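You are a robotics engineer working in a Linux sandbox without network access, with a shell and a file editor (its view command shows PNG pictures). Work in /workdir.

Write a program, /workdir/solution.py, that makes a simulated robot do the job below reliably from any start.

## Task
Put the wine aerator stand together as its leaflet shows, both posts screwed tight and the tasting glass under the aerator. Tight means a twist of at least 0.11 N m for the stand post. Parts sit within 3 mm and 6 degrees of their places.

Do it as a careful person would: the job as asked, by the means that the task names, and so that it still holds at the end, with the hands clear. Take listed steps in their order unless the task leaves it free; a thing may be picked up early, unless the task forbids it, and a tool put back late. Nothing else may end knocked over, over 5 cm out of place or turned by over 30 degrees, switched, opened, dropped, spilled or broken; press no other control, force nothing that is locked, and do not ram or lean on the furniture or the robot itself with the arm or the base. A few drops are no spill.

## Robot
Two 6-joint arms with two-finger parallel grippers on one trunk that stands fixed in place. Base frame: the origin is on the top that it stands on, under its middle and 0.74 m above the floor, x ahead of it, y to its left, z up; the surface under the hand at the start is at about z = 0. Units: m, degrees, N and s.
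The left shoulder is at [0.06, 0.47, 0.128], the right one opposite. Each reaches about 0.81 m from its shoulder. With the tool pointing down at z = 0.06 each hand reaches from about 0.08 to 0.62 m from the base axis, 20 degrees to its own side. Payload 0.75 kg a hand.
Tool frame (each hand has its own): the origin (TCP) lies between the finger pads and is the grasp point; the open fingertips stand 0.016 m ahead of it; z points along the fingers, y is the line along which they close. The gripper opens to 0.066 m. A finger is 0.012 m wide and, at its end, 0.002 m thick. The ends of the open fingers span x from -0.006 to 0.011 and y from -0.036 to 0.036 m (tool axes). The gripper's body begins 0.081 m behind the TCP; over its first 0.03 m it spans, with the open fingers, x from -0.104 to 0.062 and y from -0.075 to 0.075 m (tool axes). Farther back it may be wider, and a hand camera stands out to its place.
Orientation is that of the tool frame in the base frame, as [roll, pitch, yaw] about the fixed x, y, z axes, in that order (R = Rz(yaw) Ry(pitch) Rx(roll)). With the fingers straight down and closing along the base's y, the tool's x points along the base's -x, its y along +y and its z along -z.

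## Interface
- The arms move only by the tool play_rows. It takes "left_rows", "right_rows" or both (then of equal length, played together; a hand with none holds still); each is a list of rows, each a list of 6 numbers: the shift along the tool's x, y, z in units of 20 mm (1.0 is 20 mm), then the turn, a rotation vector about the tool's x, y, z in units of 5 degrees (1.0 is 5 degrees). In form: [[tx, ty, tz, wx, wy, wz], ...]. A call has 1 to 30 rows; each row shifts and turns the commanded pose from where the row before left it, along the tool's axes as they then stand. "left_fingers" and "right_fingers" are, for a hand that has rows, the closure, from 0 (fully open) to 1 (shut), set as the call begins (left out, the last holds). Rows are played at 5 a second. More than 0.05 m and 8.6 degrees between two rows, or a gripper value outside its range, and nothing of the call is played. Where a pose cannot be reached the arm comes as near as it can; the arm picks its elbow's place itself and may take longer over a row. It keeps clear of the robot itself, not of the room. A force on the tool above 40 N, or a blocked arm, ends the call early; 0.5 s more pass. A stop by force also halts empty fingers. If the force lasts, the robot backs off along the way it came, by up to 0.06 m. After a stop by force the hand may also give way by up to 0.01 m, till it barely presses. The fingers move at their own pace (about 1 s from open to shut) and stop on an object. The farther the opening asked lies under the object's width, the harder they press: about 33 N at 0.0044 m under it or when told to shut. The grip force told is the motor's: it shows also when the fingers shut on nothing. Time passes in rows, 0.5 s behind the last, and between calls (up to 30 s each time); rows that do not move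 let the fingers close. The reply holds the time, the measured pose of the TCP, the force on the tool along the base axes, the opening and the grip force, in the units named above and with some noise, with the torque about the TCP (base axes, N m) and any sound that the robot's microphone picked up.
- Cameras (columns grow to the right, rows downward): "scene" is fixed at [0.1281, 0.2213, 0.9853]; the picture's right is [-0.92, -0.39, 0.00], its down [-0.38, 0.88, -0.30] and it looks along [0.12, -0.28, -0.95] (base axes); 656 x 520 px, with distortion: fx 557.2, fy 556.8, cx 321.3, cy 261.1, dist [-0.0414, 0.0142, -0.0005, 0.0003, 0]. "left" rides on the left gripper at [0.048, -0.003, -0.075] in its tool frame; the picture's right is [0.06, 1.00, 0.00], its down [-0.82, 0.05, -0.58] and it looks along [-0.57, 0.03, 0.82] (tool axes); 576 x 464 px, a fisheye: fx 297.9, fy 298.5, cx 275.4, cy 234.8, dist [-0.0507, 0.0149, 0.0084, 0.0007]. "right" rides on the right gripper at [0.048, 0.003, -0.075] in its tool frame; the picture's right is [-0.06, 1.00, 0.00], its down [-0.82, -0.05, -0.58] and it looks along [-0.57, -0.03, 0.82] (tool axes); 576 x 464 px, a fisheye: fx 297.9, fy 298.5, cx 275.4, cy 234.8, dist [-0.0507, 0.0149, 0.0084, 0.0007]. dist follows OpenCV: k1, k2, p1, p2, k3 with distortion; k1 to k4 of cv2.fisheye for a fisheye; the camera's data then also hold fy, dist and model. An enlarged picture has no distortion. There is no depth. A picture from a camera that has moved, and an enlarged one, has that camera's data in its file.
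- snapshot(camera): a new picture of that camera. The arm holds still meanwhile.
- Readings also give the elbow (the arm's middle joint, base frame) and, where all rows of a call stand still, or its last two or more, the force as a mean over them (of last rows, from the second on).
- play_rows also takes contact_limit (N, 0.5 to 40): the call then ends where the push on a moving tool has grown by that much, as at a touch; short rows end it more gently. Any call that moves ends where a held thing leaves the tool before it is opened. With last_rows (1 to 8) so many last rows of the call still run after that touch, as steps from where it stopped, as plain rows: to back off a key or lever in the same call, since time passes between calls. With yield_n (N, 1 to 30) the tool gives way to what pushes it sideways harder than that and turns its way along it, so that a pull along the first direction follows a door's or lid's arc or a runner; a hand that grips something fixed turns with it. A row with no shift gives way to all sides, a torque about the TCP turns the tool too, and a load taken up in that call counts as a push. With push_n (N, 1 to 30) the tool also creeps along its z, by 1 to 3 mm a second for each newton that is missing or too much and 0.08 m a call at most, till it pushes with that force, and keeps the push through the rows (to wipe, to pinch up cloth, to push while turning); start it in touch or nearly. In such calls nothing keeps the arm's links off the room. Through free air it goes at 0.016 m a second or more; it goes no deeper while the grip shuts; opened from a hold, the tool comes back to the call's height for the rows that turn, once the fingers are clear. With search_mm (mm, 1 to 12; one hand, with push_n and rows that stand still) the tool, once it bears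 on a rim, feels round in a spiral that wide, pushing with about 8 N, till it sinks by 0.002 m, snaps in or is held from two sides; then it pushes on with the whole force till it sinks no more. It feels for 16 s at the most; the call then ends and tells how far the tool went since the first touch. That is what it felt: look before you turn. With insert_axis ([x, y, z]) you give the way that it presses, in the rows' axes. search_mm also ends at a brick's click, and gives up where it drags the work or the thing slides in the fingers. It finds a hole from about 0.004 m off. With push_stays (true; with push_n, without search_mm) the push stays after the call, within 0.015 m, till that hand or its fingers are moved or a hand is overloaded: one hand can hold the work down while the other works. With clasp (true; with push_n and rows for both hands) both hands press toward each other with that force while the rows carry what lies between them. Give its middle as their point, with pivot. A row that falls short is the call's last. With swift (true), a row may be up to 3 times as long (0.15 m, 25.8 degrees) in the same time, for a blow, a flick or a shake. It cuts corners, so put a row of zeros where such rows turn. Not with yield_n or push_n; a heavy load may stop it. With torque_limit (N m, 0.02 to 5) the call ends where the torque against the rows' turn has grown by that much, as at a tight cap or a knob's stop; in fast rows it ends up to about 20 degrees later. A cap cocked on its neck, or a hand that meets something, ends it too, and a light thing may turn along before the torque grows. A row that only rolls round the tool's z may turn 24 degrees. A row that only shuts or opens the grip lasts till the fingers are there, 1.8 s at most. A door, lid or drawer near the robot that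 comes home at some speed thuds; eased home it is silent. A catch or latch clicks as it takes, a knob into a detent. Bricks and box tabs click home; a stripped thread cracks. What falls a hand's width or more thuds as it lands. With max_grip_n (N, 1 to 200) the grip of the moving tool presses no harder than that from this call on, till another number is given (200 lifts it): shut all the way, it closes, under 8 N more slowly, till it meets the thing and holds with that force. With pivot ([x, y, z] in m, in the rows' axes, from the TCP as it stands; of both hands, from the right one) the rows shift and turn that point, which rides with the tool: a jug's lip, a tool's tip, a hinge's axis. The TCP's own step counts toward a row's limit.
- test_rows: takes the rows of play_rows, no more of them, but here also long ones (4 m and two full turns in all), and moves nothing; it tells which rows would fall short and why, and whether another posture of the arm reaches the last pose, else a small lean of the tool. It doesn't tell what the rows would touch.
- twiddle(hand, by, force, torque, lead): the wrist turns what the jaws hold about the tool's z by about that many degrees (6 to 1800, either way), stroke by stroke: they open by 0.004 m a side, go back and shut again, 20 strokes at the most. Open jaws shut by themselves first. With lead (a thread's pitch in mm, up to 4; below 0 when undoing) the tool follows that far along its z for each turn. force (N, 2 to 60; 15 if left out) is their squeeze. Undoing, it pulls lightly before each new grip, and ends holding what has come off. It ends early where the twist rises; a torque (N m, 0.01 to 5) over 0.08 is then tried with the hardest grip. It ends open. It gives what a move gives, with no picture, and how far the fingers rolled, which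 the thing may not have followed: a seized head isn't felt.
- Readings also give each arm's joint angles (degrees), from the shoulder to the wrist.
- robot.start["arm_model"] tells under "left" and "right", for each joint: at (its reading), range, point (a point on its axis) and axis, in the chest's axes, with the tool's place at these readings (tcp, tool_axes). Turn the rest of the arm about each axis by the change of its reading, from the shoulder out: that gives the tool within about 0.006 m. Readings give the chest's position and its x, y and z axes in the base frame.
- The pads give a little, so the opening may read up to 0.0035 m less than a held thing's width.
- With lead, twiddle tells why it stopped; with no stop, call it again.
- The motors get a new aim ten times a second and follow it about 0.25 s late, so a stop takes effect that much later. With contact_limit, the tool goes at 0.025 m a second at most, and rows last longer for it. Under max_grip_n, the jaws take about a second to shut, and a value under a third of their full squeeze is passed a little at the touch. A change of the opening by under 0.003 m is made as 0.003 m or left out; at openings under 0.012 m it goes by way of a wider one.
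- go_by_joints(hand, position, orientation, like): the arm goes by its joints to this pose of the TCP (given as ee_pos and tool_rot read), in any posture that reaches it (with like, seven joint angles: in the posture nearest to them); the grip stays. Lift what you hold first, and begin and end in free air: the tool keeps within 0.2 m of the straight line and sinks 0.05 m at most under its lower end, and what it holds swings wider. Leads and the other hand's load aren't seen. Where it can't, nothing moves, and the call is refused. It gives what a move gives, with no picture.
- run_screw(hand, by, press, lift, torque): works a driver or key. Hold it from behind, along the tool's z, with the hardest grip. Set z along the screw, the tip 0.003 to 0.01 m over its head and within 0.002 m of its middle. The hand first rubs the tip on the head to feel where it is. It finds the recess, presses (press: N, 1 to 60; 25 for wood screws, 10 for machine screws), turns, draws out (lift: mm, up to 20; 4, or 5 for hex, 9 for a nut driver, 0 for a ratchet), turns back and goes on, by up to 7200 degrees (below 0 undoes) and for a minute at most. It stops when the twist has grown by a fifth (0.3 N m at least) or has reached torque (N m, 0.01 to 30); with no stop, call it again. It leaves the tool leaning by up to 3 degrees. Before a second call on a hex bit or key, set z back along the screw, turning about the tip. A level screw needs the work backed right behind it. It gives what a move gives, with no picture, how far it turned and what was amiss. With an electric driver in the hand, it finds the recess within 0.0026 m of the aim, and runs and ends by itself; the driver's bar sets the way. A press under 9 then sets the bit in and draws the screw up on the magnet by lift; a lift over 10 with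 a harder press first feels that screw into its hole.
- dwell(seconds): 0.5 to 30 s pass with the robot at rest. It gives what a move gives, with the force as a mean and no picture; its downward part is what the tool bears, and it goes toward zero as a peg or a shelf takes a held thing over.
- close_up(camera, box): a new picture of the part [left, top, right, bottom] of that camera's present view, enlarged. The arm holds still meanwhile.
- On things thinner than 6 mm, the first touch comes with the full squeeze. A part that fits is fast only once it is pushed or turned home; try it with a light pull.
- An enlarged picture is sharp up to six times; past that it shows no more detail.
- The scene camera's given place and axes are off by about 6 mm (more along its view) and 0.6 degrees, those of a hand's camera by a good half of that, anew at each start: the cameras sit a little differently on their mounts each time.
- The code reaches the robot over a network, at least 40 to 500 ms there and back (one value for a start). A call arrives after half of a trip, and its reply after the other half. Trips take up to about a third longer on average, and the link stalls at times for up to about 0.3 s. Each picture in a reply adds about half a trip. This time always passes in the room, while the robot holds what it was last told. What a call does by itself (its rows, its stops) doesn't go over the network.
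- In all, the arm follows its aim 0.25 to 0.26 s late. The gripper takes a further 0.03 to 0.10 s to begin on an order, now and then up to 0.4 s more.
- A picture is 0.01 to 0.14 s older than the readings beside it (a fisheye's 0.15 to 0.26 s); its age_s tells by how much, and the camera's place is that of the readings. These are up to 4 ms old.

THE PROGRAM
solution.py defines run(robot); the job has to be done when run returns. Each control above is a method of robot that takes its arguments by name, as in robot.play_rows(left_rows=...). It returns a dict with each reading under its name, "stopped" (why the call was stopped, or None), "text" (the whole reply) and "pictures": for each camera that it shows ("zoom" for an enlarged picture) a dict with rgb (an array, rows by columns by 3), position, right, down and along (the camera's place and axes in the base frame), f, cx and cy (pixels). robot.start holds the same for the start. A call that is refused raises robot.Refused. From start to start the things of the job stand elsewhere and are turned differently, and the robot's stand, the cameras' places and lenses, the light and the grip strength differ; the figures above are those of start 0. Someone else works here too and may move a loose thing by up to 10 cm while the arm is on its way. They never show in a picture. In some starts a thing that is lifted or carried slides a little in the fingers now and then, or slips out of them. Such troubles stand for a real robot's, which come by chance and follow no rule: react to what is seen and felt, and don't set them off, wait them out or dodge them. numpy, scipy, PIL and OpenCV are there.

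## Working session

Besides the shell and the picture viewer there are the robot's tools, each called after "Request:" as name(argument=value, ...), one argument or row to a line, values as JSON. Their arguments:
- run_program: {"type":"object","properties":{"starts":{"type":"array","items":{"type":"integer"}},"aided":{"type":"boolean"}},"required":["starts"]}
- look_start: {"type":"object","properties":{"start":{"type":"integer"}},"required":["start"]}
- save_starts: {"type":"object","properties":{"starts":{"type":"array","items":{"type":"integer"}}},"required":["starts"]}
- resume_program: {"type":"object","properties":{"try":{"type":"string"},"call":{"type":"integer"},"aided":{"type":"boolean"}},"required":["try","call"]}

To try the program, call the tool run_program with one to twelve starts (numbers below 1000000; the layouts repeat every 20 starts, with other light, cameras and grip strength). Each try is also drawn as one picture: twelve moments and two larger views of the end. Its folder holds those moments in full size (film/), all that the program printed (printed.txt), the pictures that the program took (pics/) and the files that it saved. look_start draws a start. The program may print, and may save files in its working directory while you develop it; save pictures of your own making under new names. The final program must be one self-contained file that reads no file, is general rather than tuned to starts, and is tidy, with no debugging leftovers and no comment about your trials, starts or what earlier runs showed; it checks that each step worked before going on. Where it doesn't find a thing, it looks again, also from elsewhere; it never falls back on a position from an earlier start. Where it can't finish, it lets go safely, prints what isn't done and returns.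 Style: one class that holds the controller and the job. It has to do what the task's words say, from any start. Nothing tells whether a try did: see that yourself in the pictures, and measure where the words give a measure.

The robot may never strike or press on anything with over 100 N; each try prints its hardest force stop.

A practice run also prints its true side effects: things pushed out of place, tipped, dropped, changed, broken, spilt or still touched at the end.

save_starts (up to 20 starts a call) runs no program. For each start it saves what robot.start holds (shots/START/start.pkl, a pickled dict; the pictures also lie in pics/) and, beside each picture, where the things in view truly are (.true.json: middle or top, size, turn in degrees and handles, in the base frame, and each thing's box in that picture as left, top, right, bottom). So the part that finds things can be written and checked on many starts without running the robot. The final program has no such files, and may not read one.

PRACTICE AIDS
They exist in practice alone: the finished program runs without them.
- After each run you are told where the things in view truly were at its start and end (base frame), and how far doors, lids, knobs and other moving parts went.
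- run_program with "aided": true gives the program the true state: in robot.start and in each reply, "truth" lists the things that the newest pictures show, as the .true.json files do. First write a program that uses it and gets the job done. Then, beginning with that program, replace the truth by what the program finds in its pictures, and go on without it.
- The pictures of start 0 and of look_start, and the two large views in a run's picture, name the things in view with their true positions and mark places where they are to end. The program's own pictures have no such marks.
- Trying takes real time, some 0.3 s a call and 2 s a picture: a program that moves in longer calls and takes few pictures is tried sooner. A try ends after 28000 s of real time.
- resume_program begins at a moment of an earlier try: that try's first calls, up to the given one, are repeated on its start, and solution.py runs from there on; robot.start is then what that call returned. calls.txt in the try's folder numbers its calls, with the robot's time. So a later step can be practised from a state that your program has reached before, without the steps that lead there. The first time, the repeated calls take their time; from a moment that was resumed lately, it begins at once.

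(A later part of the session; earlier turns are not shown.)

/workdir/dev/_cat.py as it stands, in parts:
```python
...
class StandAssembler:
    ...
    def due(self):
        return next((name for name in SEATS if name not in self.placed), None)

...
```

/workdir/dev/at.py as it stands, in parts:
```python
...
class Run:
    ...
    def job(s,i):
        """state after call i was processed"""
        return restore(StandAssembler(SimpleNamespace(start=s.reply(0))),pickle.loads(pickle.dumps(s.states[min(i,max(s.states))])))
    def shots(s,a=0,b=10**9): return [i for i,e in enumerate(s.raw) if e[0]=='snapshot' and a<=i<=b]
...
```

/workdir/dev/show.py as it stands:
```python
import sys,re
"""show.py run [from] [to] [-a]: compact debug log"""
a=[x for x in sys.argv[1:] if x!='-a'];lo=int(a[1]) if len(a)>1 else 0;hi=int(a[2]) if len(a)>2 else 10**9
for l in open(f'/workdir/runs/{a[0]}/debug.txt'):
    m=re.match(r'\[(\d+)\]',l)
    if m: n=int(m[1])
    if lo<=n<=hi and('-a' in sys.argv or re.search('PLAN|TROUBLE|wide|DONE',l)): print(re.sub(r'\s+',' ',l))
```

```bash
cd /workdir/dev && cat > drag.py <<'E'
from at import *
for run in sys.argv[1:]:
    R=Run(run);last=None;out=[]
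    for i in R.shots():
        b=[t for t in R.raw[i][2]['truth'] if 'base' in t['name']]
        if b:
            p=np.r_[np.array(b[0]['centre'][:2])*1e3,b[0]['yaw']]
            if last is not None and (np.abs(p-last[1])>2.5).any(): out.append(f'{last[0]}-{i} {(R.job(i).due() or "end")[:6]} {(p-last[1]).astype(int)}')
            last=i,p
    print(run,*out,sep=' | ')
E
python3 drag.py 022_start{5,9,2,4,6,7,10,13,14,15,17,18}; for s in 5 9 2 4 6 7 10 13 14 15 17 18; do tail -16 ../runs/022_start$s/debug.txt | grep "glass" | cut -c1-90 | tr '\n' ' '; echo; done; python3 show.py 022_start13 320 430 -a | grep -v "line\|held" | cut -c1-100 | head -60
```

```text
022_start5
022_start9
022_start2 | 305-325 second [3 5 3]
022_start4
022_start6 | 88-106 first  [ 1 -3  0]
022_start7
022_start10
022_start13 | 325-341 dish [-7 -6  5]
022_start14
022_start15 | 107-130 first  [-2 -4 -1] | 148-166 first  [-1 -3  0] | 357-378 dish [-1 -3  2] | 381-394 dish [-3 -2  2]
022_start17 | 98-117 first  [ 0 -3  0]
022_start18
[565] track glass 0.43 489 [-0.66  0.87  0.95  0.5   0.23  0.  ] [565] SEAT glass [0.47 1.11 0.02] 0.98 -14.87 
[627] track glass 0.34 517 [ 0.05  1.11  0.98  1.09  0.09 -0.  ] [627] SEAT glass [0.5  1.25 0.03] 1.68 -50.1 
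[629] track glass 0.35 490 [ 0.08  0.8   0.85  1.05 -0.19 -0.01] [629] SEAT glass [-1.54  0.14 -0.02] 1.35 14.67 
[581] track glass 0.46 452 [-0.51  0.06 -0.61 -0.4   0.18  0.  ] [581] SEAT glass [ 0.43 -1.05  0.01] 0.82 154.66 
[538] track glass 0.36 470 [-0.25 -0.59  1.   -0.11  0.28 -0.01] [538] SEAT glass [ 0.14 -2.34  0.  ] 1.02 -0.15 
[547] track glass 0.43 588 [-0.17  0.37  0.99  0.29  0.34  0.  ] [547] SEAT glass [-0.7   1.25  0.01] 0.96 -79.98 
[524] track glass 0.38 448 [-0.67  0.56  1.12  0.57  0.35 -0.01] [524] SEAT glass [ 0.02 -0.51  0.17] 0.57 -9.88 
[756] track glass 0.47 456 [-0.78 -0.03  0.41  0.04  0.46  0.  ] [756] SEAT glass [-1.8   0.6   0.22] 0.91 -19.9 
[568] track glass 0.36 470 [-0.47 -0.42  0.79 -0.26  0.16  0.  ] [568] SEAT glass [-1.1   0.2   0.15] 0.53 0.16 
[685] track glass 0.47 526 [-0.62  1.12  1.05  0.91  0.69  0.01] [685] SEAT glass [-0.51  1.82 -0.04] 1.64 -79.97 
[558] track glass 0.51 472 [-0.46 -0.69  0.96 -0.55  0.24  0.  ] [558] SEAT glass [ 0.02 -1.39 -0.02] 0.25 -10.02 
[601] track glass 0.39 500 [-0.99  0.24  0.72  0.26  0.8  -0.02] [601] SEAT glass [-0.67 -1.5  -0.  ] 1.33 -80.17 
[320] lower -0.4 [-0.09 -1.34 3.02] 
[321] lower -3.0 [ 0.3 -0.94 0.72] 
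[323] stand 0.45 256 [ 0.02 0. 0. -0. -0. 0.01] 
[323] SEAT dish [ 0.18 -1.29 1.4 ] 4.1 -25.08 
[326] stand 0.52 314 [-0. -0.01 0. -0. -0. 0.03] 
[339] lower 2.9 [-0.35 0.22 3.91] 
[340] lower -0.0 [-0.35 0.12 3.91] 
[342] stand 0.25 268 [-2.64 -0.42 0. 0. 0. -0.42] 
[342] SEAT dish [2.35 0.49 4. ] 0.25 -24.47 
[345] stand 0.26 300 [-0.01 -0.87 0. -0. -0. 0.34] 
[358] lower 3.9 [-0.48 0.78 4.22] 
[359] lower 1.6 [-0.27 0.39 4.09] 
[360] lower -0.7 [-0.13 0.22 3.98] 
[362] stand 0.26 268 [-0.64 -0.05 0. -0. -0. 0.53] 
[362] SEAT dish [0.52 0.27 4.15] 0.24 -25.44 
[365] stand 0.26 298 [ 0.03 -0.09 0. -0. -0. 0. ] 
[370] lower 2.8 [-0.11 -0.11 4.38] 
[371] lower -0.1 [ 0. -0.25 3.88] 
[373] stand 0.26 270 [-0.45 -0.35 0. -0. -0. 0.49] 
[373] SEAT dish [0.49 0.05 4.19] 0.23 -25.6 
[376] stand 0.26 301 [ 0.12 0.13 0. 0. 0. -0.18] 
[381] lower 3.0 [ 0.56 -0.22 4.27] 
[382] lower -0.0 [ 0.58 -0.35 4.16] 
[384] stand 0.27 269 [-0.58 -0.3 0. -0. -0. 0.59] 
[384] SEAT dish [ 1.3 -0.07 4.23] 0.33 -25.58 
[387] stand 0.28 298 [-0.49 -1.24 0. -0. -0. 1.04] 
[404] lower 3.8 [-1.16 0.35 4.04] 
[405] lower 1.5 [-1.06 0.15 4.04] 
[406] lower -0.7 [-0.62 -0.62 3.32] 
[408] stand 0.47 262 [-1.5 -3.42 0. -0. -0. 2.52] 
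[408] SEAT dish [0.73 3.41 3.54] 4.33 -27.37 
[411] stand 0.46 289 [ 0.01 0. 0. -0. -0. 0. ] 
[416] lower 3.8 [-1.15 0.82 2.51] 
[417] lower 1.6 [-0.86 0.68 0.12] 
[418] lower -0.7 [-0.66 0.58 -0.38] 
[419] lower -3.0 [-0.1 -0.78 -1.43] 
[421] stand 0.45 242 [-0.02 0.01 0. 0. 0. -0.02] 
[421] SEAT dish [ 0. -0.67 -0.82] 0.21 -25.18 
[426] stand 0.49 365 [ 0.02 -0.01 0. -0. -0. 0.02] 
[426] track dish 0.66 166 [-0.04 0.07 -0.06 -0.03 -0.09 0. ] 
[426] SEAT dish [-0.14 -0.34 -0.78] 0.17 -25.19 
[426] SEAT glass [-22.9 164.53 -14.91] 0.0 -5.4 
[426] PLAN glass L 0.0 1.77 True 
```

```bash
cd /workdir/dev && python3 show.py 022_start13 305 342 -a | cut -c1-130 | head -50;  python3 show.py 022_start15 340 415 -a | grep -v "line" | cut -c1-130 | head -50
```

```text
[306] stand 0.52 337 [ 0.01 -0. 0. -0. -0. 0.02] 
[306] held 0.58 143 0.58 143 [-0.07 -0.03 0.1 0.15 -0.29 0. ] [-0.09 -0.03 0.12 0.14 -0.33 0. ] 
[309] stand 0.49 302 [-0.01 0.01 0. 0. 0. -0.02] 
[309] held 0.57 143 0.57 143 [-0.03 -0. 0.03 0.11 -0.07 -0. ] [-0.03 -0. 0.04 0.11 -0.09 -0. ] 
[310] line [ 0.72 0.49 15.36] 
[311] line [ 0.93 0.35 12.86] 
[312] line [0.8 1.14 5.37] 
[313] line [2.03 1.96 4.51] 
[314] line [ 0.51 1.23 11.1 ] 
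[315] line [-0.03 -1.22 11.76] 
[316] line [-0.44 -0.52 8.66] 
[317] line [-0.62 -0.36 7.36] 
[318] lower 4.8 [-1.35 0.78 4.06] 
[319] lower 2.2 [-0.39 -0.54 3.74] 
[320] lower -0.4 [-0.09 -1.34 3.02] 
[321] lower -3.0 [ 0.3 -0.94 0.72] 
[323] stand 0.45 256 [ 0.02 0. 0. -0. -0. 0.01] 
[323] held 0.64 142 0.64 128 [-0.47 -0.08 -0.37 0.16 -3.56 0.01] [-0.97 -0.11 0.19 0.19 -4.76 0.02] 
[323] SEAT dish [ 0.18 -1.29 1.4 ] 4.1 -25.08 
[326] stand 0.52 314 [-0. -0.01 0. -0. -0. 0.03] 
[326] held 0.6 141 0.6 141 [-0.14 -0.03 0.14 0.12 -0.32 0.01] [-0.16 -0.03 0.16 0.13 -0.37 0.01] 
[327] line [-1.24 -0.27 16.39] 
[328] line [-2.54 -3.07 16.28] 
[329] line [ 0.11 -4.53 11.94] 
[330] line [6.04 0.72 4.19] 
[331] line [2.91 3.46 9.67] 
[332] line [ 1.82 1.24 10.32] 
[333] line [-0.12 -0.71 10.31] 
[334] line [-1.85 -0.22 4.29] 
[335] line [-1.59 -0.01 16.11] 
[336] line [-0.29 0.65 13.33] 
[337] line [0.1 0.25 9.03] 
[338] line [-0.09 0.21 5.92] 
[339] lower 2.9 [-0.35 0.22 3.91] 
[340] lower -0.0 [-0.35 0.12 3.91] 
[342] stand 0.25 268 [-2.64 -0.42 0. 0. 0. -0.42] 
[342] held 0.64 140 0.64 140 [-0.11 0.01 -0.02 -0.04 -0.32 -0. ] [-0.12 0.01 -0.01 -0.04 -0.35 -0. ] 
[342] SEAT dish [2.35 0.49 4. ] 0.25 -24.47 
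[342] stand 0.48 292 [ 0.01 0.02 0. 0. -0. -0.04] 
[342] held 0.63 141 0.63 141 [ 0.07 -0.03 -0.1 0.08 0.12 0. ] [ 0.08 -0.03 -0.11 0.08 0.13 0. ] 
[351] lower 1.9 [ 0.44 -1. 2.89] 
[352] lower -0.6 [ 0.15 -0.68 1.49] 
[353] lower -3.0 [ 0.19 -0.61 1.08] 
[355] stand 0.44 245 [-0.03 -0.05 0. -0. 0. 0.08] 
[355] held 0.66 141 0.66 141 [-0.53 -0. -0.23 0.04 -3.71 -0. ] [-0.61 -0.01 -0.15 0.06 -3.99 0. ] 
[355] SEAT dish [ 0.64 -0.97 1.53] 4.14 24.86 
[358] stand 0.5 278 [ 0. 0.02 0. 0. -0. -0.02] 
[358] held 0.66 141 0.66 141 [-0.07 -0. 0.08 0.04 -0.26 0. ] [-0.09 -0. 0.09 0.05 -0.29 0. ] 
[375] lower 5.1 [0.42 0.08 3.71] 
[376] lower 2.4 [ 0.48 -0.04 3.69] 
[377] lower -0.3 [ 0.51 -0.16 3.68] 
[379] stand 0.45 246 [-1.19 -2.85 0. -0. 0. 1.48] 
[379] held 0.62 141 0.62 141 [-0.04 0.02 0.15 0.05 0.28 0. ] [-0.05 0.02 0.16 0.05 0.28 0. ] 
[379] SEAT dish [1.77 2.62 3.61] 0.18 23.44 
[382] stand 0.53 277 [ 0. 0.03 0. 0. -0. -0.04] 
[382] held 0.63 141 0.63 141 [-0.03 0.01 0.04 0.01 -0.03 0. ] [-0.03 0.01 0.05 0.01 -0.05 0. ] 
[391] lower 3.9 [0.8 0.33 3.81] 
[392] lower 1.6 [0.79 0.33 3.81] 
[393] lower -0.7 [0.93 0.01 3.6 ] 
[395] stand 0.34 249 [-2.42 -1.38 0. -0. 0. 1.15] 
[395] held 0.62 141 0.62 141 [-0.05 -0. -0.06 -0.03 -0.5 -0. ] [-0.07 -0. -0.04 -0.03 -0.55 -0. ] 
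[395] SEAT dish [3.39 1.4 3.75] 0.47 23.72 
[398] stand 0.48 282 [-0.86 -1.12 0. -0. 0. 1.18] 
[398] held 0.62 141 0.62 141 [ 0.05 0.02 -0.05 0.01 0.28 0. ] [ 0.06 0.02 -0.06 0.01 0.32 0. ] 
[411] lower 7.7 [-0.73 1.64 6.34] 
[412] lower 5.0 [-0.75 1.25 3.52] 
[413] lower 2.3 [-0.75 1.15 3.52] 
[414] lower -0.3 [-1.46 -0.97 -0.66] 
[415] lower -3.0 [-1.38 -1.08 -1.08] 
```

```bash
cd /workdir && wc -l src/*.py dev/*.py && cat dev/build.py && cat dev/main.py && cat dev/logged.py
```

```text
    77 src/00_head.py
   112 src/10_geometry.py
   162 src/20_shapes.py
    99 src/30_edges.py
   269 src/40_arms.py
   169 src/50_finding.py
   115 src/55_grasps.py
   693 src/60_controller.py
  1696 dev/_cat.py
   134 dev/all.py
    32 dev/at.py
    34 dev/base.py
     7 dev/build.py
    14 dev/cache.py
    34 dev/cal.py
    28 dev/dims.py
    17 dev/dims2.py
    22 dev/dims3.py
    25 dev/dims4.py
    10 dev/drag.py
    32 dev/e1.py
     8 dev/e2.py
    49 dev/e3.py
     7 dev/e4.py
    14 dev/e5.py
    23 dev/e6.py
    12 dev/e7.py
    22 dev/e8.py
    12 dev/ed.py
    28 dev/events.py
    10 dev/fine.py
    58 dev/fing.py
    26 dev/kin.py
    23 dev/lagdata.py
    35 dev/lib.py
    38 dev/logged.py
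     3 dev/main.py
    58 dev/mock.py
    12 dev/screws.py
     7 dev/show.py
     6 dev/t1.py
    17 dev/t10.py
    19 dev/t11.py
    11 dev/t12.py
    17 dev/t13.py
    18 dev/t14.py
     6 dev/t15.py
    21 dev/t16.py
    25 dev/t17.py
    23 dev/t18.py
    12 dev/t2.py
    71 dev/t3.py
    27 dev/t4.py
    15 dev/t5.py
    23 dev/t6.py
     5 dev/t7.py
     3 dev/t8.py
    11 dev/t9.py
    11 dev/tries.py
    75 dev/vis.py
  4642 total
"""build.py [experiment.py]: src/*.py (+ logging wrapper + experiment) -> solution.py"""
import sys,glob
src=''.join(open(f).read() for f in sorted(glob.glob('/workdir/src/*.py')))
if len(sys.argv)>1:
    src+='\n'+open('/workdir/dev/logged.py').read()+'\n'+open(sys.argv[1]).read()
open('/workdir/solution.py','w').write(src)
compile(src,'solution.py','exec')
def run(robot):
    robot=Logged(robot);robot.job=StandAssembler(robot);robot.job.work()
    print(*[l[:110] for l in open("debug.txt") if "TROUBLE" in l][:6],sep="")
import pickle
np.set_printoptions(precision=2,suppress=True,linewidth=170)
class Logged:
    def __init__(s,robot):
        s.r=robot;s.start=robot.start;s.Refused=robot.Refused;s.note=None;s.n=0;s.job=None;s.add('start',{},robot.start)
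    def add(s,n,k,r):
        r=dict(r);s.last=r;s.n+=1
        if 'truth' in r: s.truth=r['truth']
        r['pictures']={c:dict(p,rgb=cv2.imencode('.png',p['rgb'],[cv2.IMWRITE_PNG_COMPRESSION,1])[1]) for c,p in r.get('pictures',{}).items()}
        with open('log.pkl','ab') as f: pickle.dump((n,k,r,s.note),f)
    def __getattr__(s,n):
        def f(**k):
            if s.job:
                with open('states.pkl','ab') as f: pickle.dump((s.n-1,state_of(s.job)),f)
            r=getattr(s.r,n)(**k); s.add(n,k,r); return r
        return f
def mm(d): return np.r_[d[:3]*1e3,np.degrees(d[3:])]
def from_truth(job,start):
    n=0
    for t in start['truth']:
        k=t['name'].split()[-1];c=t['centre']
        if k=='board': job.things[k]=make_thing(k,frame((c[0],c[1],0)))
        elif k=='post': n+=1;job.things[f'post {n}']=make_thing(k,frame((c[0],c[1],.01)))
        elif k in SHAPES: job.things[k]=make_thing(k,frame((c[0],c[1],t['foot_top_z'][0])))
def spy(job,p,w=.08):
    v=make_view(job.robot.start['pictures']['scene']);c=project(v,np.array(p));w=w*v.focal[0]/np.linalg.norm(v.pose[:3,3]-p)
    return job.robot.close_up(camera='scene',box=[int(c[0]-w*1.26),int(c[1]-w),int(c[0]+w*1.26),int(c[1]+w)])
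def zoom(job,arm,p,w=.04):
    v=make_view(job.robot.start['pictures'][arm.side]);v.pose=true_camera(arm,arm.joints);c=project(v,np.array(p));w=w*v.focal[0]/np.linalg.norm(v.pose[:3,3]-p)
    w=min(w,200);c=np.clip(c,(w*1.24+1,w+1),(575-w*1.24,463-w))
    return job.robot.close_up(camera=arm.side,box=[int(c[0]-w*1.24),int(c[1]-w),int(c[0]+w*1.24),int(c[1]+w)])
def state_of(job):
    name=lambda t:next((n for n,x in job.things.items() if x is t),None)
    return dict(things={n:(t.kind,t.pose) for n,t in job.things.items()},arms=[dict(vars(a),held=name(a.held)) for a in job.arms],
                rest={k:v for k,v in vars(job).items() if k not in('robot','arms','things','holders','trouble')},holders=[(next(k for k in SHAPES if SHAPES[k] is sh),p) for sh,p in job.holders])
def restore(job,st):
    job.things={n:make_thing(*v) for n,v in st['things'].items()};job.arms=[SimpleNamespace(**dict(a,held=job.things.get(a['held']))) for a in st['arms']]
    vars(job).update(st['rest']);job.holders=[(SHAPES[k],p) for k,p in st['holders']];return job
```

```bash
cd /workdir && cat src/00_head.py && cat src/10_geometry.py
```

```text
"""Puts the wine aerator stand together: posts, drip dish, glass, bridge, aerator, strainer."""

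from types import SimpleNamespace

import cv2
import numpy as np
from numpy.lib.stride_tricks import sliding_window_view
from scipy.sparse.csgraph import dijkstra
from scipy.spatial.transform import Rotation

UPPER_ARM, FOREARM, HAND = np.array([0.0595, 0, 0.3]), 0.3, 0.1997
JOINT_RANGE = np.radians([[-150, -95, 33, -100, 15, -165], [150, 66, 165, 100, 120, 165]])
FRICTION = np.radians([0.15, 0.25, 0.25, 0.05, 0.1, 0.15])
LOADED_FRICTION = np.radians([0, 0.55, 0.2, 0, 0, 0])
DEAD_BAND = np.radians([0.04, 0.15, 0.06, 0.15, 0.06, 0.15])
ERROR_SIZES = np.array([
    [0.004, 0.004, 0.002, 0.004, 0.004, 0.001],
    [0.015, 0.01, 0.01, 0.04, 0.04, 0.04],
    [1e-5, 0.012, 0.012, 0.01, 0.01, 1e-5],
    [0.003, 0.003, 0.003, 0.005, 0.005, 0.005],
    [0.0007, 0.0007, 0.0007, 0.003, 0.003, 0.003]])

FINGER_EDGES = np.array([[(13.9, 14.9, -12), (8.6, 2.1, 16)], [(8.6, 0, 16), (-1.3, 0, 16)],
                         [(-1.3, 0, 16), (-20.1, 5.3, -35)]])
FINGER_SECTIONS = np.array([(-74, -31, 25, 8, 27), (-58, -31, 25, 7, 27), (-38, -21, 21, 5, 27), (16, -2, 9, 0, 2)])
GRIPPER_BOXES = np.array([[(-20, -75, -99), (20, 75, -74)], [(-30, -24, -99), (31, 24, -91)],
                          [(-34, -18, -138), (20, 18, -99)], [(-34, -34, -170), (31, 34, -138)],
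                          [(38, -10, -100), (62, 10, -73)], [(-68, -15, -138), (-34, 15, -108)],
                          [(-88, -24, -150), (-68, 24, -104)], [(-118, -24, -135), (-88, 24, -96)]])
LINK_RADIUS = 0.035
TRAVEL_ROOM = 0.018
FAR = 0.08
OPEN = 0.066
POST_Y = 0.0625

SURVEY = [((0.30, 0.15, 0.24), -10, 0), ((0.22, 0.04, 0.22), -100, 15), ((0.17, 0.16, 0.24), -85, 0),
          ((0.36, 0.22, 0.24), -165, 0), ((0.18, 0.35, 0.25), -70, 0), ((0.24, 0.31, 0.26), 5, 5)]
PARKED = (0.27, 0.44, 0.29)

CELL = 0.005
WORK_AREA = np.moveaxis(np.mgrid[0.02:0.54:CELL, -0.52:0.52:CELL, 0:1][..., 0], 0, -1)
IMAGE_CIRCLE = 1.0
EDGE_NOISE = 1.5

ANY = (0, 0, 0)
LIGHTER = (1 / 3, 1 / 3, 1 / 3)
DARKER = (-1 / 3, -1 / 3, -1 / 3)
OFF_MAT = (2, -2, 0)
OFF_RED = (-0.7, 0.7, 0)
ONTO_MAT = (-1.5, 1.5, 0)
OFF_GLASS = (0, 0, -1)

# For each kind: the fit that leaves no doubt, and how it may rest (tilt in degrees, height over the ground).
RESTS = {
    "aerator": (0.38, [(0, 0), (68, 0), (180, 0), (90, 0)]),
    "bridge": (0.53, [(0, 0.01), (0, 0), (12, 0)]),
    "base": (0.4, [(0, 0)]),
    "block": (0.45, [(0, 0)]),
    "post": (0.46, [(0, 0), (90, 0)]),
    "strainer": (0.46, [(0, 0), (45, 0), (180, 0)]),
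    "dish": (0.46, [(0, 0), (22, 0), (180, 0)]),
    "glass": (0.33, [(0, 0), (78, 0), (180, 0)]),
}
# For each part: its width between the fingers, the height of their pads on it, its way into its seat, its play there.
HOLDS = {"post": (0.0224, 0.097, 0.013, 0.0008), "dish": (0.058, 0.0135, 0.004, 0.0008),
         "glass": (0.055, 0.038, 0.002, 0.0008), "bridge": (0.052, 0.007, 0.012, 0.0011),
         "aerator": (0.054, 0.069, 0.03, 0.0015), "strainer": (0.056, 0.0215, 0.014, 0.0015)}
# How far off its seat (across, up, degrees) a seated part may be seen; a post rests high until it is screwed down.
LIMITS = {"post": (0.006, 0.0085, 6), "dish": (0.003, 0.0015, 2.5), "glass": (0.002, 0.003, 3)}
# The leaflet's order: each part, what it sits on, and how high above that one's foot.
SEATS = {"first post": ("base", 0.016), "second post": ("base", 0.016), "dish": ("base", 0.012), "glass": ("base", 0.015),
         "bridge": ("base", 0.151), "aerator": ("bridge", -0.038), "strainer": ("aerator", 0.071)}
PITCH = 0.00125
SCREW_HEIGHT = 0.112
TIGHT = 0.16
PAD = np.array([0.003, 0, 0.01])
NAMES = ("aerator", "bridge", "base", "block", "first post", "second post", "strainer", "dish", "glass")

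# ---------------------------------------------------------------- rigid frames

def frame(position=(0, 0, 0), rotvec=(0, 0, 0)):
    pose = np.eye(4)
    pose[:3, :3] = cv2.Rodrigues(np.array(rotvec, float))[0]
    pose[:3, 3] = position
    return pose


def inverse(pose):
    out = np.eye(4)
    out[:3, :3] = pose[:3, :3].T
    out[:3, 3] = -pose[:3, :3].T @ pose[:3, 3]
    return out


def apply(pose, points):
    return np.asarray(points, float) @ pose[:3, :3].T + pose[:3, 3]


def unit(vectors):
    return vectors / (np.linalg.norm(vectors, axis=-1, keepdims=True) + 1e-12)


def rotation_vector(matrix):
    return Rotation.from_matrix(matrix).as_rotvec()


def difference(goal, pose):
    """Shift and turn, along the outer axes, that take pose to goal."""
    return np.r_[goal[:3, 3] - pose[:3, 3], rotation_vector(goal[:3, :3] @ pose[:3, :3].T)]


def displaced(pose, step, pivot=None):
    """The pose turned by step[3:] about a pivot (its own origin if none) and shifted by step[:3]."""
    pivot = pose[:3, 3] if pivot is None else pivot
    return frame(pivot + step[:3], step[3:]) @ frame(-pivot) @ pose


def raised(pose, height):
    return frame((0, 0, height)) @ pose


def spun(angle):
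    return frame(rotvec=(0, 0, angle))


def between(start, goal, count):
    step = difference(goal, start)
    return [displaced(start, step * (k + 1) / count) for k in range(count)]


def tool_pose(position, heading=0.0, lean=0.0):
    """Fingers down, then pointing out towards the heading by the lean (both in degrees)."""
    turn = spun(np.radians(heading)) @ frame(rotvec=(0, np.pi - np.radians(lean), 0))
    return frame(position) @ turn


def tilt_of(pose):
    return np.degrees(np.arccos(np.clip(pose[2, 2], -1, 1)))


def spread(across, up, tilt, turn):
    """Uncertainty of a pose (metres and degrees), one column for each way in which it may be off."""
    return np.diag([across, across, up, *np.radians([tilt, tilt, turn])])


# ---------------------------------------------------------------- cameras

def make_view(picture):
    pose = frame(picture["position"])
    axes = np.column_stack([picture[key] for key in ("right", "down", "along")])
    pose[:3, :3] = Rotation.from_matrix(axes).as_matrix()
    rgb = np.asarray(picture["rgb"], np.float32)
    view = SimpleNamespace(
        rgb=rgb, pose=pose, fisheye=picture.get("model") == "fisheye",
        focal=np.array([picture["f"], picture.get("fy", picture["f"])]),
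        centre=np.array([picture["cx"], picture["cy"]]),
        dist=np.array(picture.get("dist", np.zeros(5)), float),
        usable=np.zeros(rgb.shape[:2], np.float32))
    view.usable[3:-3, 3:-3] = 1
    if view.fisheye:
        rows, columns = np.indices(view.usable.shape)
        view.usable *= np.hypot(columns - view.centre[0], rows - view.centre[1]) < IMAGE_CIRCLE * view.focal[0]
    return view


def project(view, points):
    local = (points - view.pose[:3, 3]) @ view.pose[:3, :3]
    k = view.dist
    if view.fisheye:
        radius = np.hypot(local[..., 0], local[..., 1]) + 1e-12
        angle = np.arctan2(radius, local[..., 2])
        a2 = np.minimum(angle ** 2, 2.0)
        gain = angle * (1 + a2 * (k[0] + a2 * (k[1] + a2 * (k[2] + a2 * k[3])))) / radius
        return local[..., :2] * gain[..., None] * view.focal + view.centre
    x, y = np.moveaxis(local[..., :2] / np.maximum(local[..., 2:], 1e-3), -1, 0)
    r2 = np.minimum(x * x + y * y, 1.5)
    gain = 1 + r2 * (k[0] + r2 * (k[1] + r2 * k[4]))
    bent = [x * gain + 2 * k[2] * x * y + k[3] * (r2 + 2 * x * x),
            y * gain + 2 * k[3] * x * y + k[2] * (r2 + 2 * y * y)]
    return np.stack(bent, -1) * view.focal + view.centre


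def sample(image, pixels):
    """Values of an image at sub-pixel places; zero outside it."""
    flat = pixels.reshape(-1, 2).astype(np.float32)
    width = 64 + len(flat) // 10000
    grid = np.pad(flat, ((0, width - len(flat) % width), (0, 0))).reshape(-1, width, 2)
    values = cv2.remap(image, np.clip(grid, -1e4, 1e4), None, cv2.INTER_LINEAR)
    return values.reshape(-1, *image.shape[2:])[:len(flat)].reshape(pixels.shape[:-1] + image.shape[2:])
```

```bash
cd /workdir && cat src/20_shapes.py src/30_edges.py
```

```text
# ---------------------------------------------------------------- shapes (origin in the middle of the foot)

def outline_rows(points, along, outward, tone=ANY):
    """Outline points, each with its tangent, its outward direction and the colour change across it."""
    return np.stack(np.broadcast_arrays(points, along, outward, np.array(tone)), 1).astype(float)


def ring(radius, z, tone=ANY, y=0.0):
    count = int(np.clip(radius / 0.0004, 16, 64))
    angle = np.arange(count) * 2 * np.pi / count
    radial = np.column_stack([np.cos(angle), np.sin(angle), np.zeros(count)])
    return outline_rows(radial * radius + [0, y, z], radial[:, [1, 0, 2]] * [-1, 1, 0], radial, tone)


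def segment(start, end, outward, tone=ANY, step=0.003):
    start, end = np.array(start, float), np.array(end, float)
    count = max(2, int(np.linalg.norm(end - start) / step))
    points = start + np.outer((np.arange(count) + 0.5) / count, end - start)
    return outline_rows(points, unit(end - start), np.array(outward), tone)


def lathe(outside, inside, rings, tones=ANY, band=None):
    """A turned part from its (radius, height) profile in mm: up the outside, then down the inside."""
    polygon = np.array([(0, 0), *outside, *inside, (0, (inside or outside)[-1][1])])
    section = np.zeros(np.int32(polygon.max(0)[::-1] * 4 + 16), np.uint8)
    cv2.fillPoly(section, [np.round(polygon * 4 + 8).astype(np.int32)], 1)
    section[:, :9] = section[:, 9:10]
    space = np.ones((int(outside[-1][1] + 2000 * FAR), int(max(outside)[0] + 1000 * FAR)), np.uint8)
    cv2.fillPoly(space, [np.round(np.add([(0, 0), *outside, (0, outside[-1][1])], (0, 1000 * FAR))).astype(np.int32)], 0)
    nearness = np.maximum(FAR - cv2.distanceTransform(space, cv2.DIST_L2, cv2.DIST_MASK_PRECISE) / 1000, 0)
    profile = np.array(outside) / 1000
    radius, height = profile.max(0)
    circles = [ring(r / 1000, z / 1000, *tone) for r, z, *tone in rings]
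    return SimpleNamespace(
        round=True, profile=profile, radius=radius, height=height, band=band, nearness=nearness,
        reach=np.hypot(radius, height / 2), tones=np.broadcast_to(tones, (len(profile) - 1, 3)),
        section=cv2.erode(section, np.ones((5, 5), np.uint8)), rings=np.vstack([np.zeros((0, 4, 3)), *circles]))


def slab(width, length, height, holes=(), tones=(ANY, ANY, ANY), step=0.003):
    """A plate in mm with holes (y, radius, depth). Tones: top against the ground, top against side, foot."""
    half = np.array([width, length]) / 2000
    return SimpleNamespace(round=False, half=half, height=height / 1000, holes=np.reshape(holes, (-1, 3)) / 1000,
                           reach=np.hypot(np.hypot(*half), height / 2000), tones=tones, step=step)


def lathe_outline(shape, eye):
    rows = [shape.rings]
    distance, bearing = np.hypot(eye[0], eye[1]) + 1e-9, np.arctan2(eye[1], eye[0])
    for (r0, z0), (r1, z1), tone in zip(shape.profile, shape.profile[1:], shape.tones):
        cosine = (r0 + (r1 - r0) * (eye[2] - z0) / max(z1 - z0, 1e-9)) / distance
        if z1 - z0 > 0.0035 and abs(cosine) < 0.97:
            for angle in bearing + np.arccos(cosine) * np.array([-1, 1]):
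                c, s = np.cos(angle), np.sin(angle)
                rows.append(segment((r0 * c, r0 * s, z0), (r1 * c, r1 * s, z1), (c, s, 0), tone, 0.002))
    if shape.band:
        inner, outer, low, high = np.array(shape.band) / 1000
        for radius, z in (inner, high), (outer, low), (outer, high):
            edge = ring(radius, z)
            facing = np.sum(unit(eye - edge[:, 0]) * edge[:, 2], 1) * (1 if radius == outer else -1)
            rows.append(edge[(facing > 0.3) | ((eye[2] > z) == (z == high))])
    return np.vstack(rows)


def slab_outline(shape, eye):
    top, rows = np.array([0, 0, shape.height]), []
    for y, radius, depth in shape.holes:
        rim, floor = ring(radius, shape.height, ANY, y), ring(radius, shape.height - depth, shape.tones[1], y)
        wall = np.sum(unit(rim[:, 0] - eye) * rim[:, 2], 1) > 0.1
        rim[wall, 3] = -floor[wall, 3]
        rows += [rim, floor[wall]] if depth < 0.01 else [rim]
    for outward in np.array([[1, 0, 0], [0, 1, 0], [-1, 0, 0], [0, -1, 0]]):
        middle = outward * np.r_[shape.half, 0]
        wing = np.abs(outward[[1, 0, 2]]) * np.r_[shape.half, 0]
        edge = segment(middle - wing + top, middle + wing + top, outward, shape.tones[0], shape.step)
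        side = unit(eye - edge[:, 0]) @ outward > 0.025
        crease, foot = edge[side], edge[side]
        crease[:, 3], foot[:, 3] = shape.tones[1:]
        foot[:, 0] -= top
        rows += [edge[~side], crease, foot] if shape.height > 0.011 else [edge[~side], crease]
    return np.vstack(rows)


def is_solid(shape, points):
    if shape.round:
        cells = np.stack([np.hypot(points[..., 0], points[..., 1]), points[..., 2]], -1) * 4000 + 8
        return sample(shape.section, cells) > 0
    inside = np.all(np.abs(points[..., :2]) < shape.half - 0.0005, -1)
    inside &= np.abs(points[..., 2] - shape.height / 2) < shape.height / 2 - 0.0005
    for y, radius, depth in shape.holes:
        inside &= (np.hypot(points[..., 0], points[..., 1] - y) > radius) | (points[..., 2] < shape.height - depth)
    return inside


def moved_outline(pose, outline):
    out = outline.copy()
    out[:, :3] = outline[:, :3] @ pose[:3, :3].T
    out[:, 0] += pose[:3, 3]
    return out


def is_hidden(points, eye, bodies):
    """Which of the points the bodies, given as (shape, pose), hide from the eye."""
    hidden = np.zeros(len(points), bool)
    for shape, pose in bodies:
        if shape.round and shape.band:
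            continue
        local, start = apply(inverse(pose), points), apply(inverse(pose), eye)
        rays, middle = unit(start - local), np.array([0, 0, shape.height / 2])
        nearest = np.sum((middle - local) * rays, 1)
        miss = np.linalg.norm(local + rays * nearest[:, None] - middle, axis=1)
        near = (miss < shape.reach) & (nearest > -shape.reach)
        if near.any():
            first = np.maximum(nearest[near] - shape.reach, 0.001)
            last = np.minimum(nearest[near] + shape.reach, np.linalg.norm(start - local[near], axis=1))
            probes = local[near, None] + rays[near, None] * np.linspace(first, last, 48).T[..., None]
            hidden[near] |= is_solid(shape, probes).any(1)
    return hidden


def outliner(members, others=()):
    """For fit(): the visible outline of a rigid group of (shape, place in the group) among other bodies."""
    def outline_of(view, pose):
        eye = apply(inverse(pose), view.pose[:3, 3])
        rows = np.vstack([
            moved_outline(place, (lathe_outline if shape.round else slab_outline)(shape, apply(inverse(place), eye)))
            for shape, place in members])
        bodies = [*members, *((shape, inverse(pose) @ place) for shape, place in others)]
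        return rows[~is_hidden(rows[:, 0], eye, bodies)]
    return outline_of


SHAPES = {
    "table": slab(1500, 2000, 100),
    "trunk": lathe([(55, 0), (55, 25), (40, 30), (40, 600)], [], []),
    "arm stand": lathe([(110, 0), (110, 20), (75, 30), (75, 130)], [], []),
    "leaflet": slab(20, 900, 330),
    "unknown": slab(500, 900, 160),
    "board": slab(330, 770, 10, tones=(OFF_MAT,) * 3, step=0.01),
    "block": slab(48, 48, 52, [(0, 17, 52)]),
    "base": slab(110, 180, 16, [(0, 30.3, 4)], (ONTO_MAT, DARKER, LIGHTER)),
    "bridge": slab(52, 160, 12, [(0, 17.2, 12), (-62.5, 6.2, 12), (62.5, 6.2, 12)]),
    "stud": lathe([(4, 0), (4, 10.5), (3, 12)], [], [], DARKER),
    "post": lathe([(11, 0), (11, 85), (11.2, 85), (11.2, 125), (11, 125), (11, 135), (4.8, 135), (4.8, 144), (3.5, 147)],
                  [], [(11, 0), (11.2, 85), (11.2, 125), (11, 135), (3.5, 147)]),
    "dish": lathe([(29, 0), (29, 16)], [(26, 16), (26, 4)], [(28.8, 0.3), (29, 16), (26, 16)]),
    "glass": lathe([(17, 0), (21, 5), (24, 13), (25.3, 19), (27, 28), (27.6, 36), (27.2, 46), (25.6, 58), (23.5, 69), (23.5, 72)],
                   [], [], OFF_GLASS, (22, 24, 69, 72)),
    "aerator": lathe([(4.8, 0), (7, 16), (16, 34), (16, 50), (24, 50), (27, 53), (27, 85)], [(23, 85), (23, 60)],
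                     [(4.8, 0, OFF_RED), (27, 53.2), (27, 85), (23.1, 85, LIGHTER)], OFF_RED),
    "strainer": lathe([(19, 0), (21.5, 14), (28, 14), (28, 26)], [(24.4, 26), (16, 3)],
                      [(28, 14), (28, 26), (24.4, 26), (16, 3)]),
}
LEAFLET = frame((0.195, 0, 0), (0, np.radians(35), 0))


def make_thing(kind, pose):
    members = [(SHAPES[kind], np.eye(4))]
    if kind == "base":
        members += [(SHAPES["stud"], frame((0, y, SHAPES["base"].height))) for y in (-POST_Y, POST_Y)]
    return SimpleNamespace(kind=kind, shape=SHAPES[kind], members=members, pose=pose)

# ---------------------------------------------------------------- fitting outlines to pictures

def trace(view, outline, pose, pivot):
    """Pixels, image normals and motion Jacobian of the outline points that the view can show."""
    points = apply(pose, outline[:, 0])
    pixels = project(view, points)
    shown = sample(view.usable, pixels) > 0.99
    outline, points, pixels = outline[shown], points[shown], pixels[shown]
    slope = np.stack([project(view, points + 1e-5 * axis) - pixels for axis in np.eye(3)], -1) / 1e-5
    along = unit(np.einsum("nij,nj->ni", slope, outline[:, 1] @ pose[:3, :3].T))
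    normals = along[:, ::-1] * [1, -1]
    push = np.einsum("ni,nij->nj", normals, slope)
    side = np.where(np.sum(push * (outline[:, 2] @ pose[:3, :3].T), 1) < 0, -1, 1)[:, None]
    normals, push = normals * side, push * side
    return outline, pixels, normals, np.hstack([push, np.cross(points - pivot, push)])


def find_edges(view, pixels, normals, tones, reach):
    """Offsets (pixels) and strengths (0 to 1) of the clearest edges along each normal.

    A tone is the colour change expected outwards across the edge; without one any change counts.
    """
    steps = np.arange(-reach - 1.5, reach + 1.51, 0.5)
    line = pixels[:, None] + normals[:, None] * steps[:, None]
    along = (normals[:, ::-1] * [1, -1])[:, None]
    profile = sum(sample(view.rgb, line + along * k) for k in (-1.5, -0.5, 0.5, 1.5)) / 4
    change = (profile[:, 4:] - profile[:, :-4] + 2 * (profile[:, 3:-1] - profile[:, 1:-3])) / 2
    level = (profile[:, 4:] + profile[:, :-4]) / 2 + 25
    toned = np.einsum("nmc,nc->nm", change / level, tones)
    size = np.linalg.norm(change, axis=2) / np.sqrt(3)
    contrast = np.where(tones.any(1)[:, None], toned, size / level.mean(2))
    before, here, after = size[:, :-2], size[:, 1:-1], size[:, 2:]
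    peak = (here > before) & (here >= after) & (sample(view.usable, line[:, 3:-3]) > 0.5)
    strength = np.clip((contrast[:, 1:-1] - 0.03) / (np.abs(contrast[:, 1:-1]) + 0.06), 0, 1) * peak
    offset = steps[3:-3] + 0.25 * (before - after) / np.minimum(before - 2 * here + after, -1e-6) * peak
    best = np.argsort(-strength, axis=1)[:, :3 + int(reach) // 2]
    return np.take_along_axis(offset, best, 1), np.take_along_axis(strength, best, 1)


def best_sample(offsets, strengths, jacobian, rng):
    """Annealed random search for the step (in standard deviations) that lays most points on edges."""
    reach = np.abs(offsets).max() + 4
    grid = np.arange(-reach, reach, 0.25)
    index = np.arange(len(offsets))
    scale = np.sqrt(np.mean(np.sum(jacobian ** 2, 1)))
    seeds, width = np.zeros((1, jacobian.shape[1])), 1.25
    while True:
        blur = max(0.7, 0.35 * width * scale)
        table = np.max(strengths[..., None] * np.exp(-0.5 * ((grid - offsets[..., None]) / blur) ** 2), 1)
        steps = seeds[rng.integers(len(seeds), size=1200)] + width * rng.normal(size=(1200, seeds.shape[1]))
        steps[:len(seeds)] = seeds
        cells = np.clip((steps @ jacobian.T + reach) * 4 + 0.5, 0, len(grid) - 1).astype(int)
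        score = table[index, cells].mean(1) - 0.002 * np.sum(steps ** 2, 1)
        seeds = steps[np.argsort(-score)[:24]]
        if width * scale < 1.2:
            return seeds[0]
        width *= 0.55


def fit(views, outline_of, start, doubt, pivot=None):
    """Fit a pose to the edges in the views; outline_of(view, pose) gives the points to look for.

    Returns the pose, its information matrix, the share of the points that lie on edges and their number.
    """
    pivot = start[:3, 3] if pivot is None else pivot
    rng = np.random.default_rng(0)
    total = np.zeros(doubt.shape[1])
    result = SimpleNamespace(pose=start, information=np.zeros((6, 6)), score=0.0, count=0)
    for narrowing in (1.0, 0.25, 0.0, 0.0):
        found = []
        for view in views:
            outline = outline_of(view, result.pose)
            if len(outline):
                found.append((view, *trace(view, outline, result.pose, pivot + doubt[:3] @ total)))
        found = [item for item in found if len(item[1])]
        if sum(len(item[1]) for item in found) < 12:
            return SimpleNamespace(pose=start, information=np.zeros((6, 6)), score=0.0, count=0)
        motion = np.vstack([item[4] for item in found])
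        jacobian = motion @ doubt
        reach = np.clip(3 * narrowing * np.percentile(np.linalg.norm(jacobian, axis=1), 90), 3, 60)
        edges = [find_edges(view, pixels, normals, outline[:, 3], reach)
                 for view, outline, pixels, normals, _ in found]
        offsets, strengths = (np.vstack(column) for column in zip(*edges))
        step = np.zeros(len(total))
        if narrowing:
            step = narrowing * best_sample(offsets, strengths, narrowing * jacobian, rng)
        for width in (1.5, 1.0, 1.0, 0.7, 0.7, 0.7):
            gaps = offsets - (jacobian @ step)[:, None]
            weights = strengths * np.exp(-0.5 * (gaps / width) ** 2)
            pick = np.arange(len(gaps)), np.argmax(weights, 1)
            weight = weights[pick] / EDGE_NOISE ** 2
            normal = jacobian.T @ (jacobian * weight[:, None]) + np.eye(len(step))
            step += np.linalg.solve(normal, jacobian.T @ (weight * gaps[pick]) - total - step)
        total += step
        result = SimpleNamespace(
            pose=displaced(start, doubt @ total, pivot), information=motion.T @ (motion * weight[:, None]),
            score=float(weights[pick].mean()), count=len(gaps))
    return result
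```

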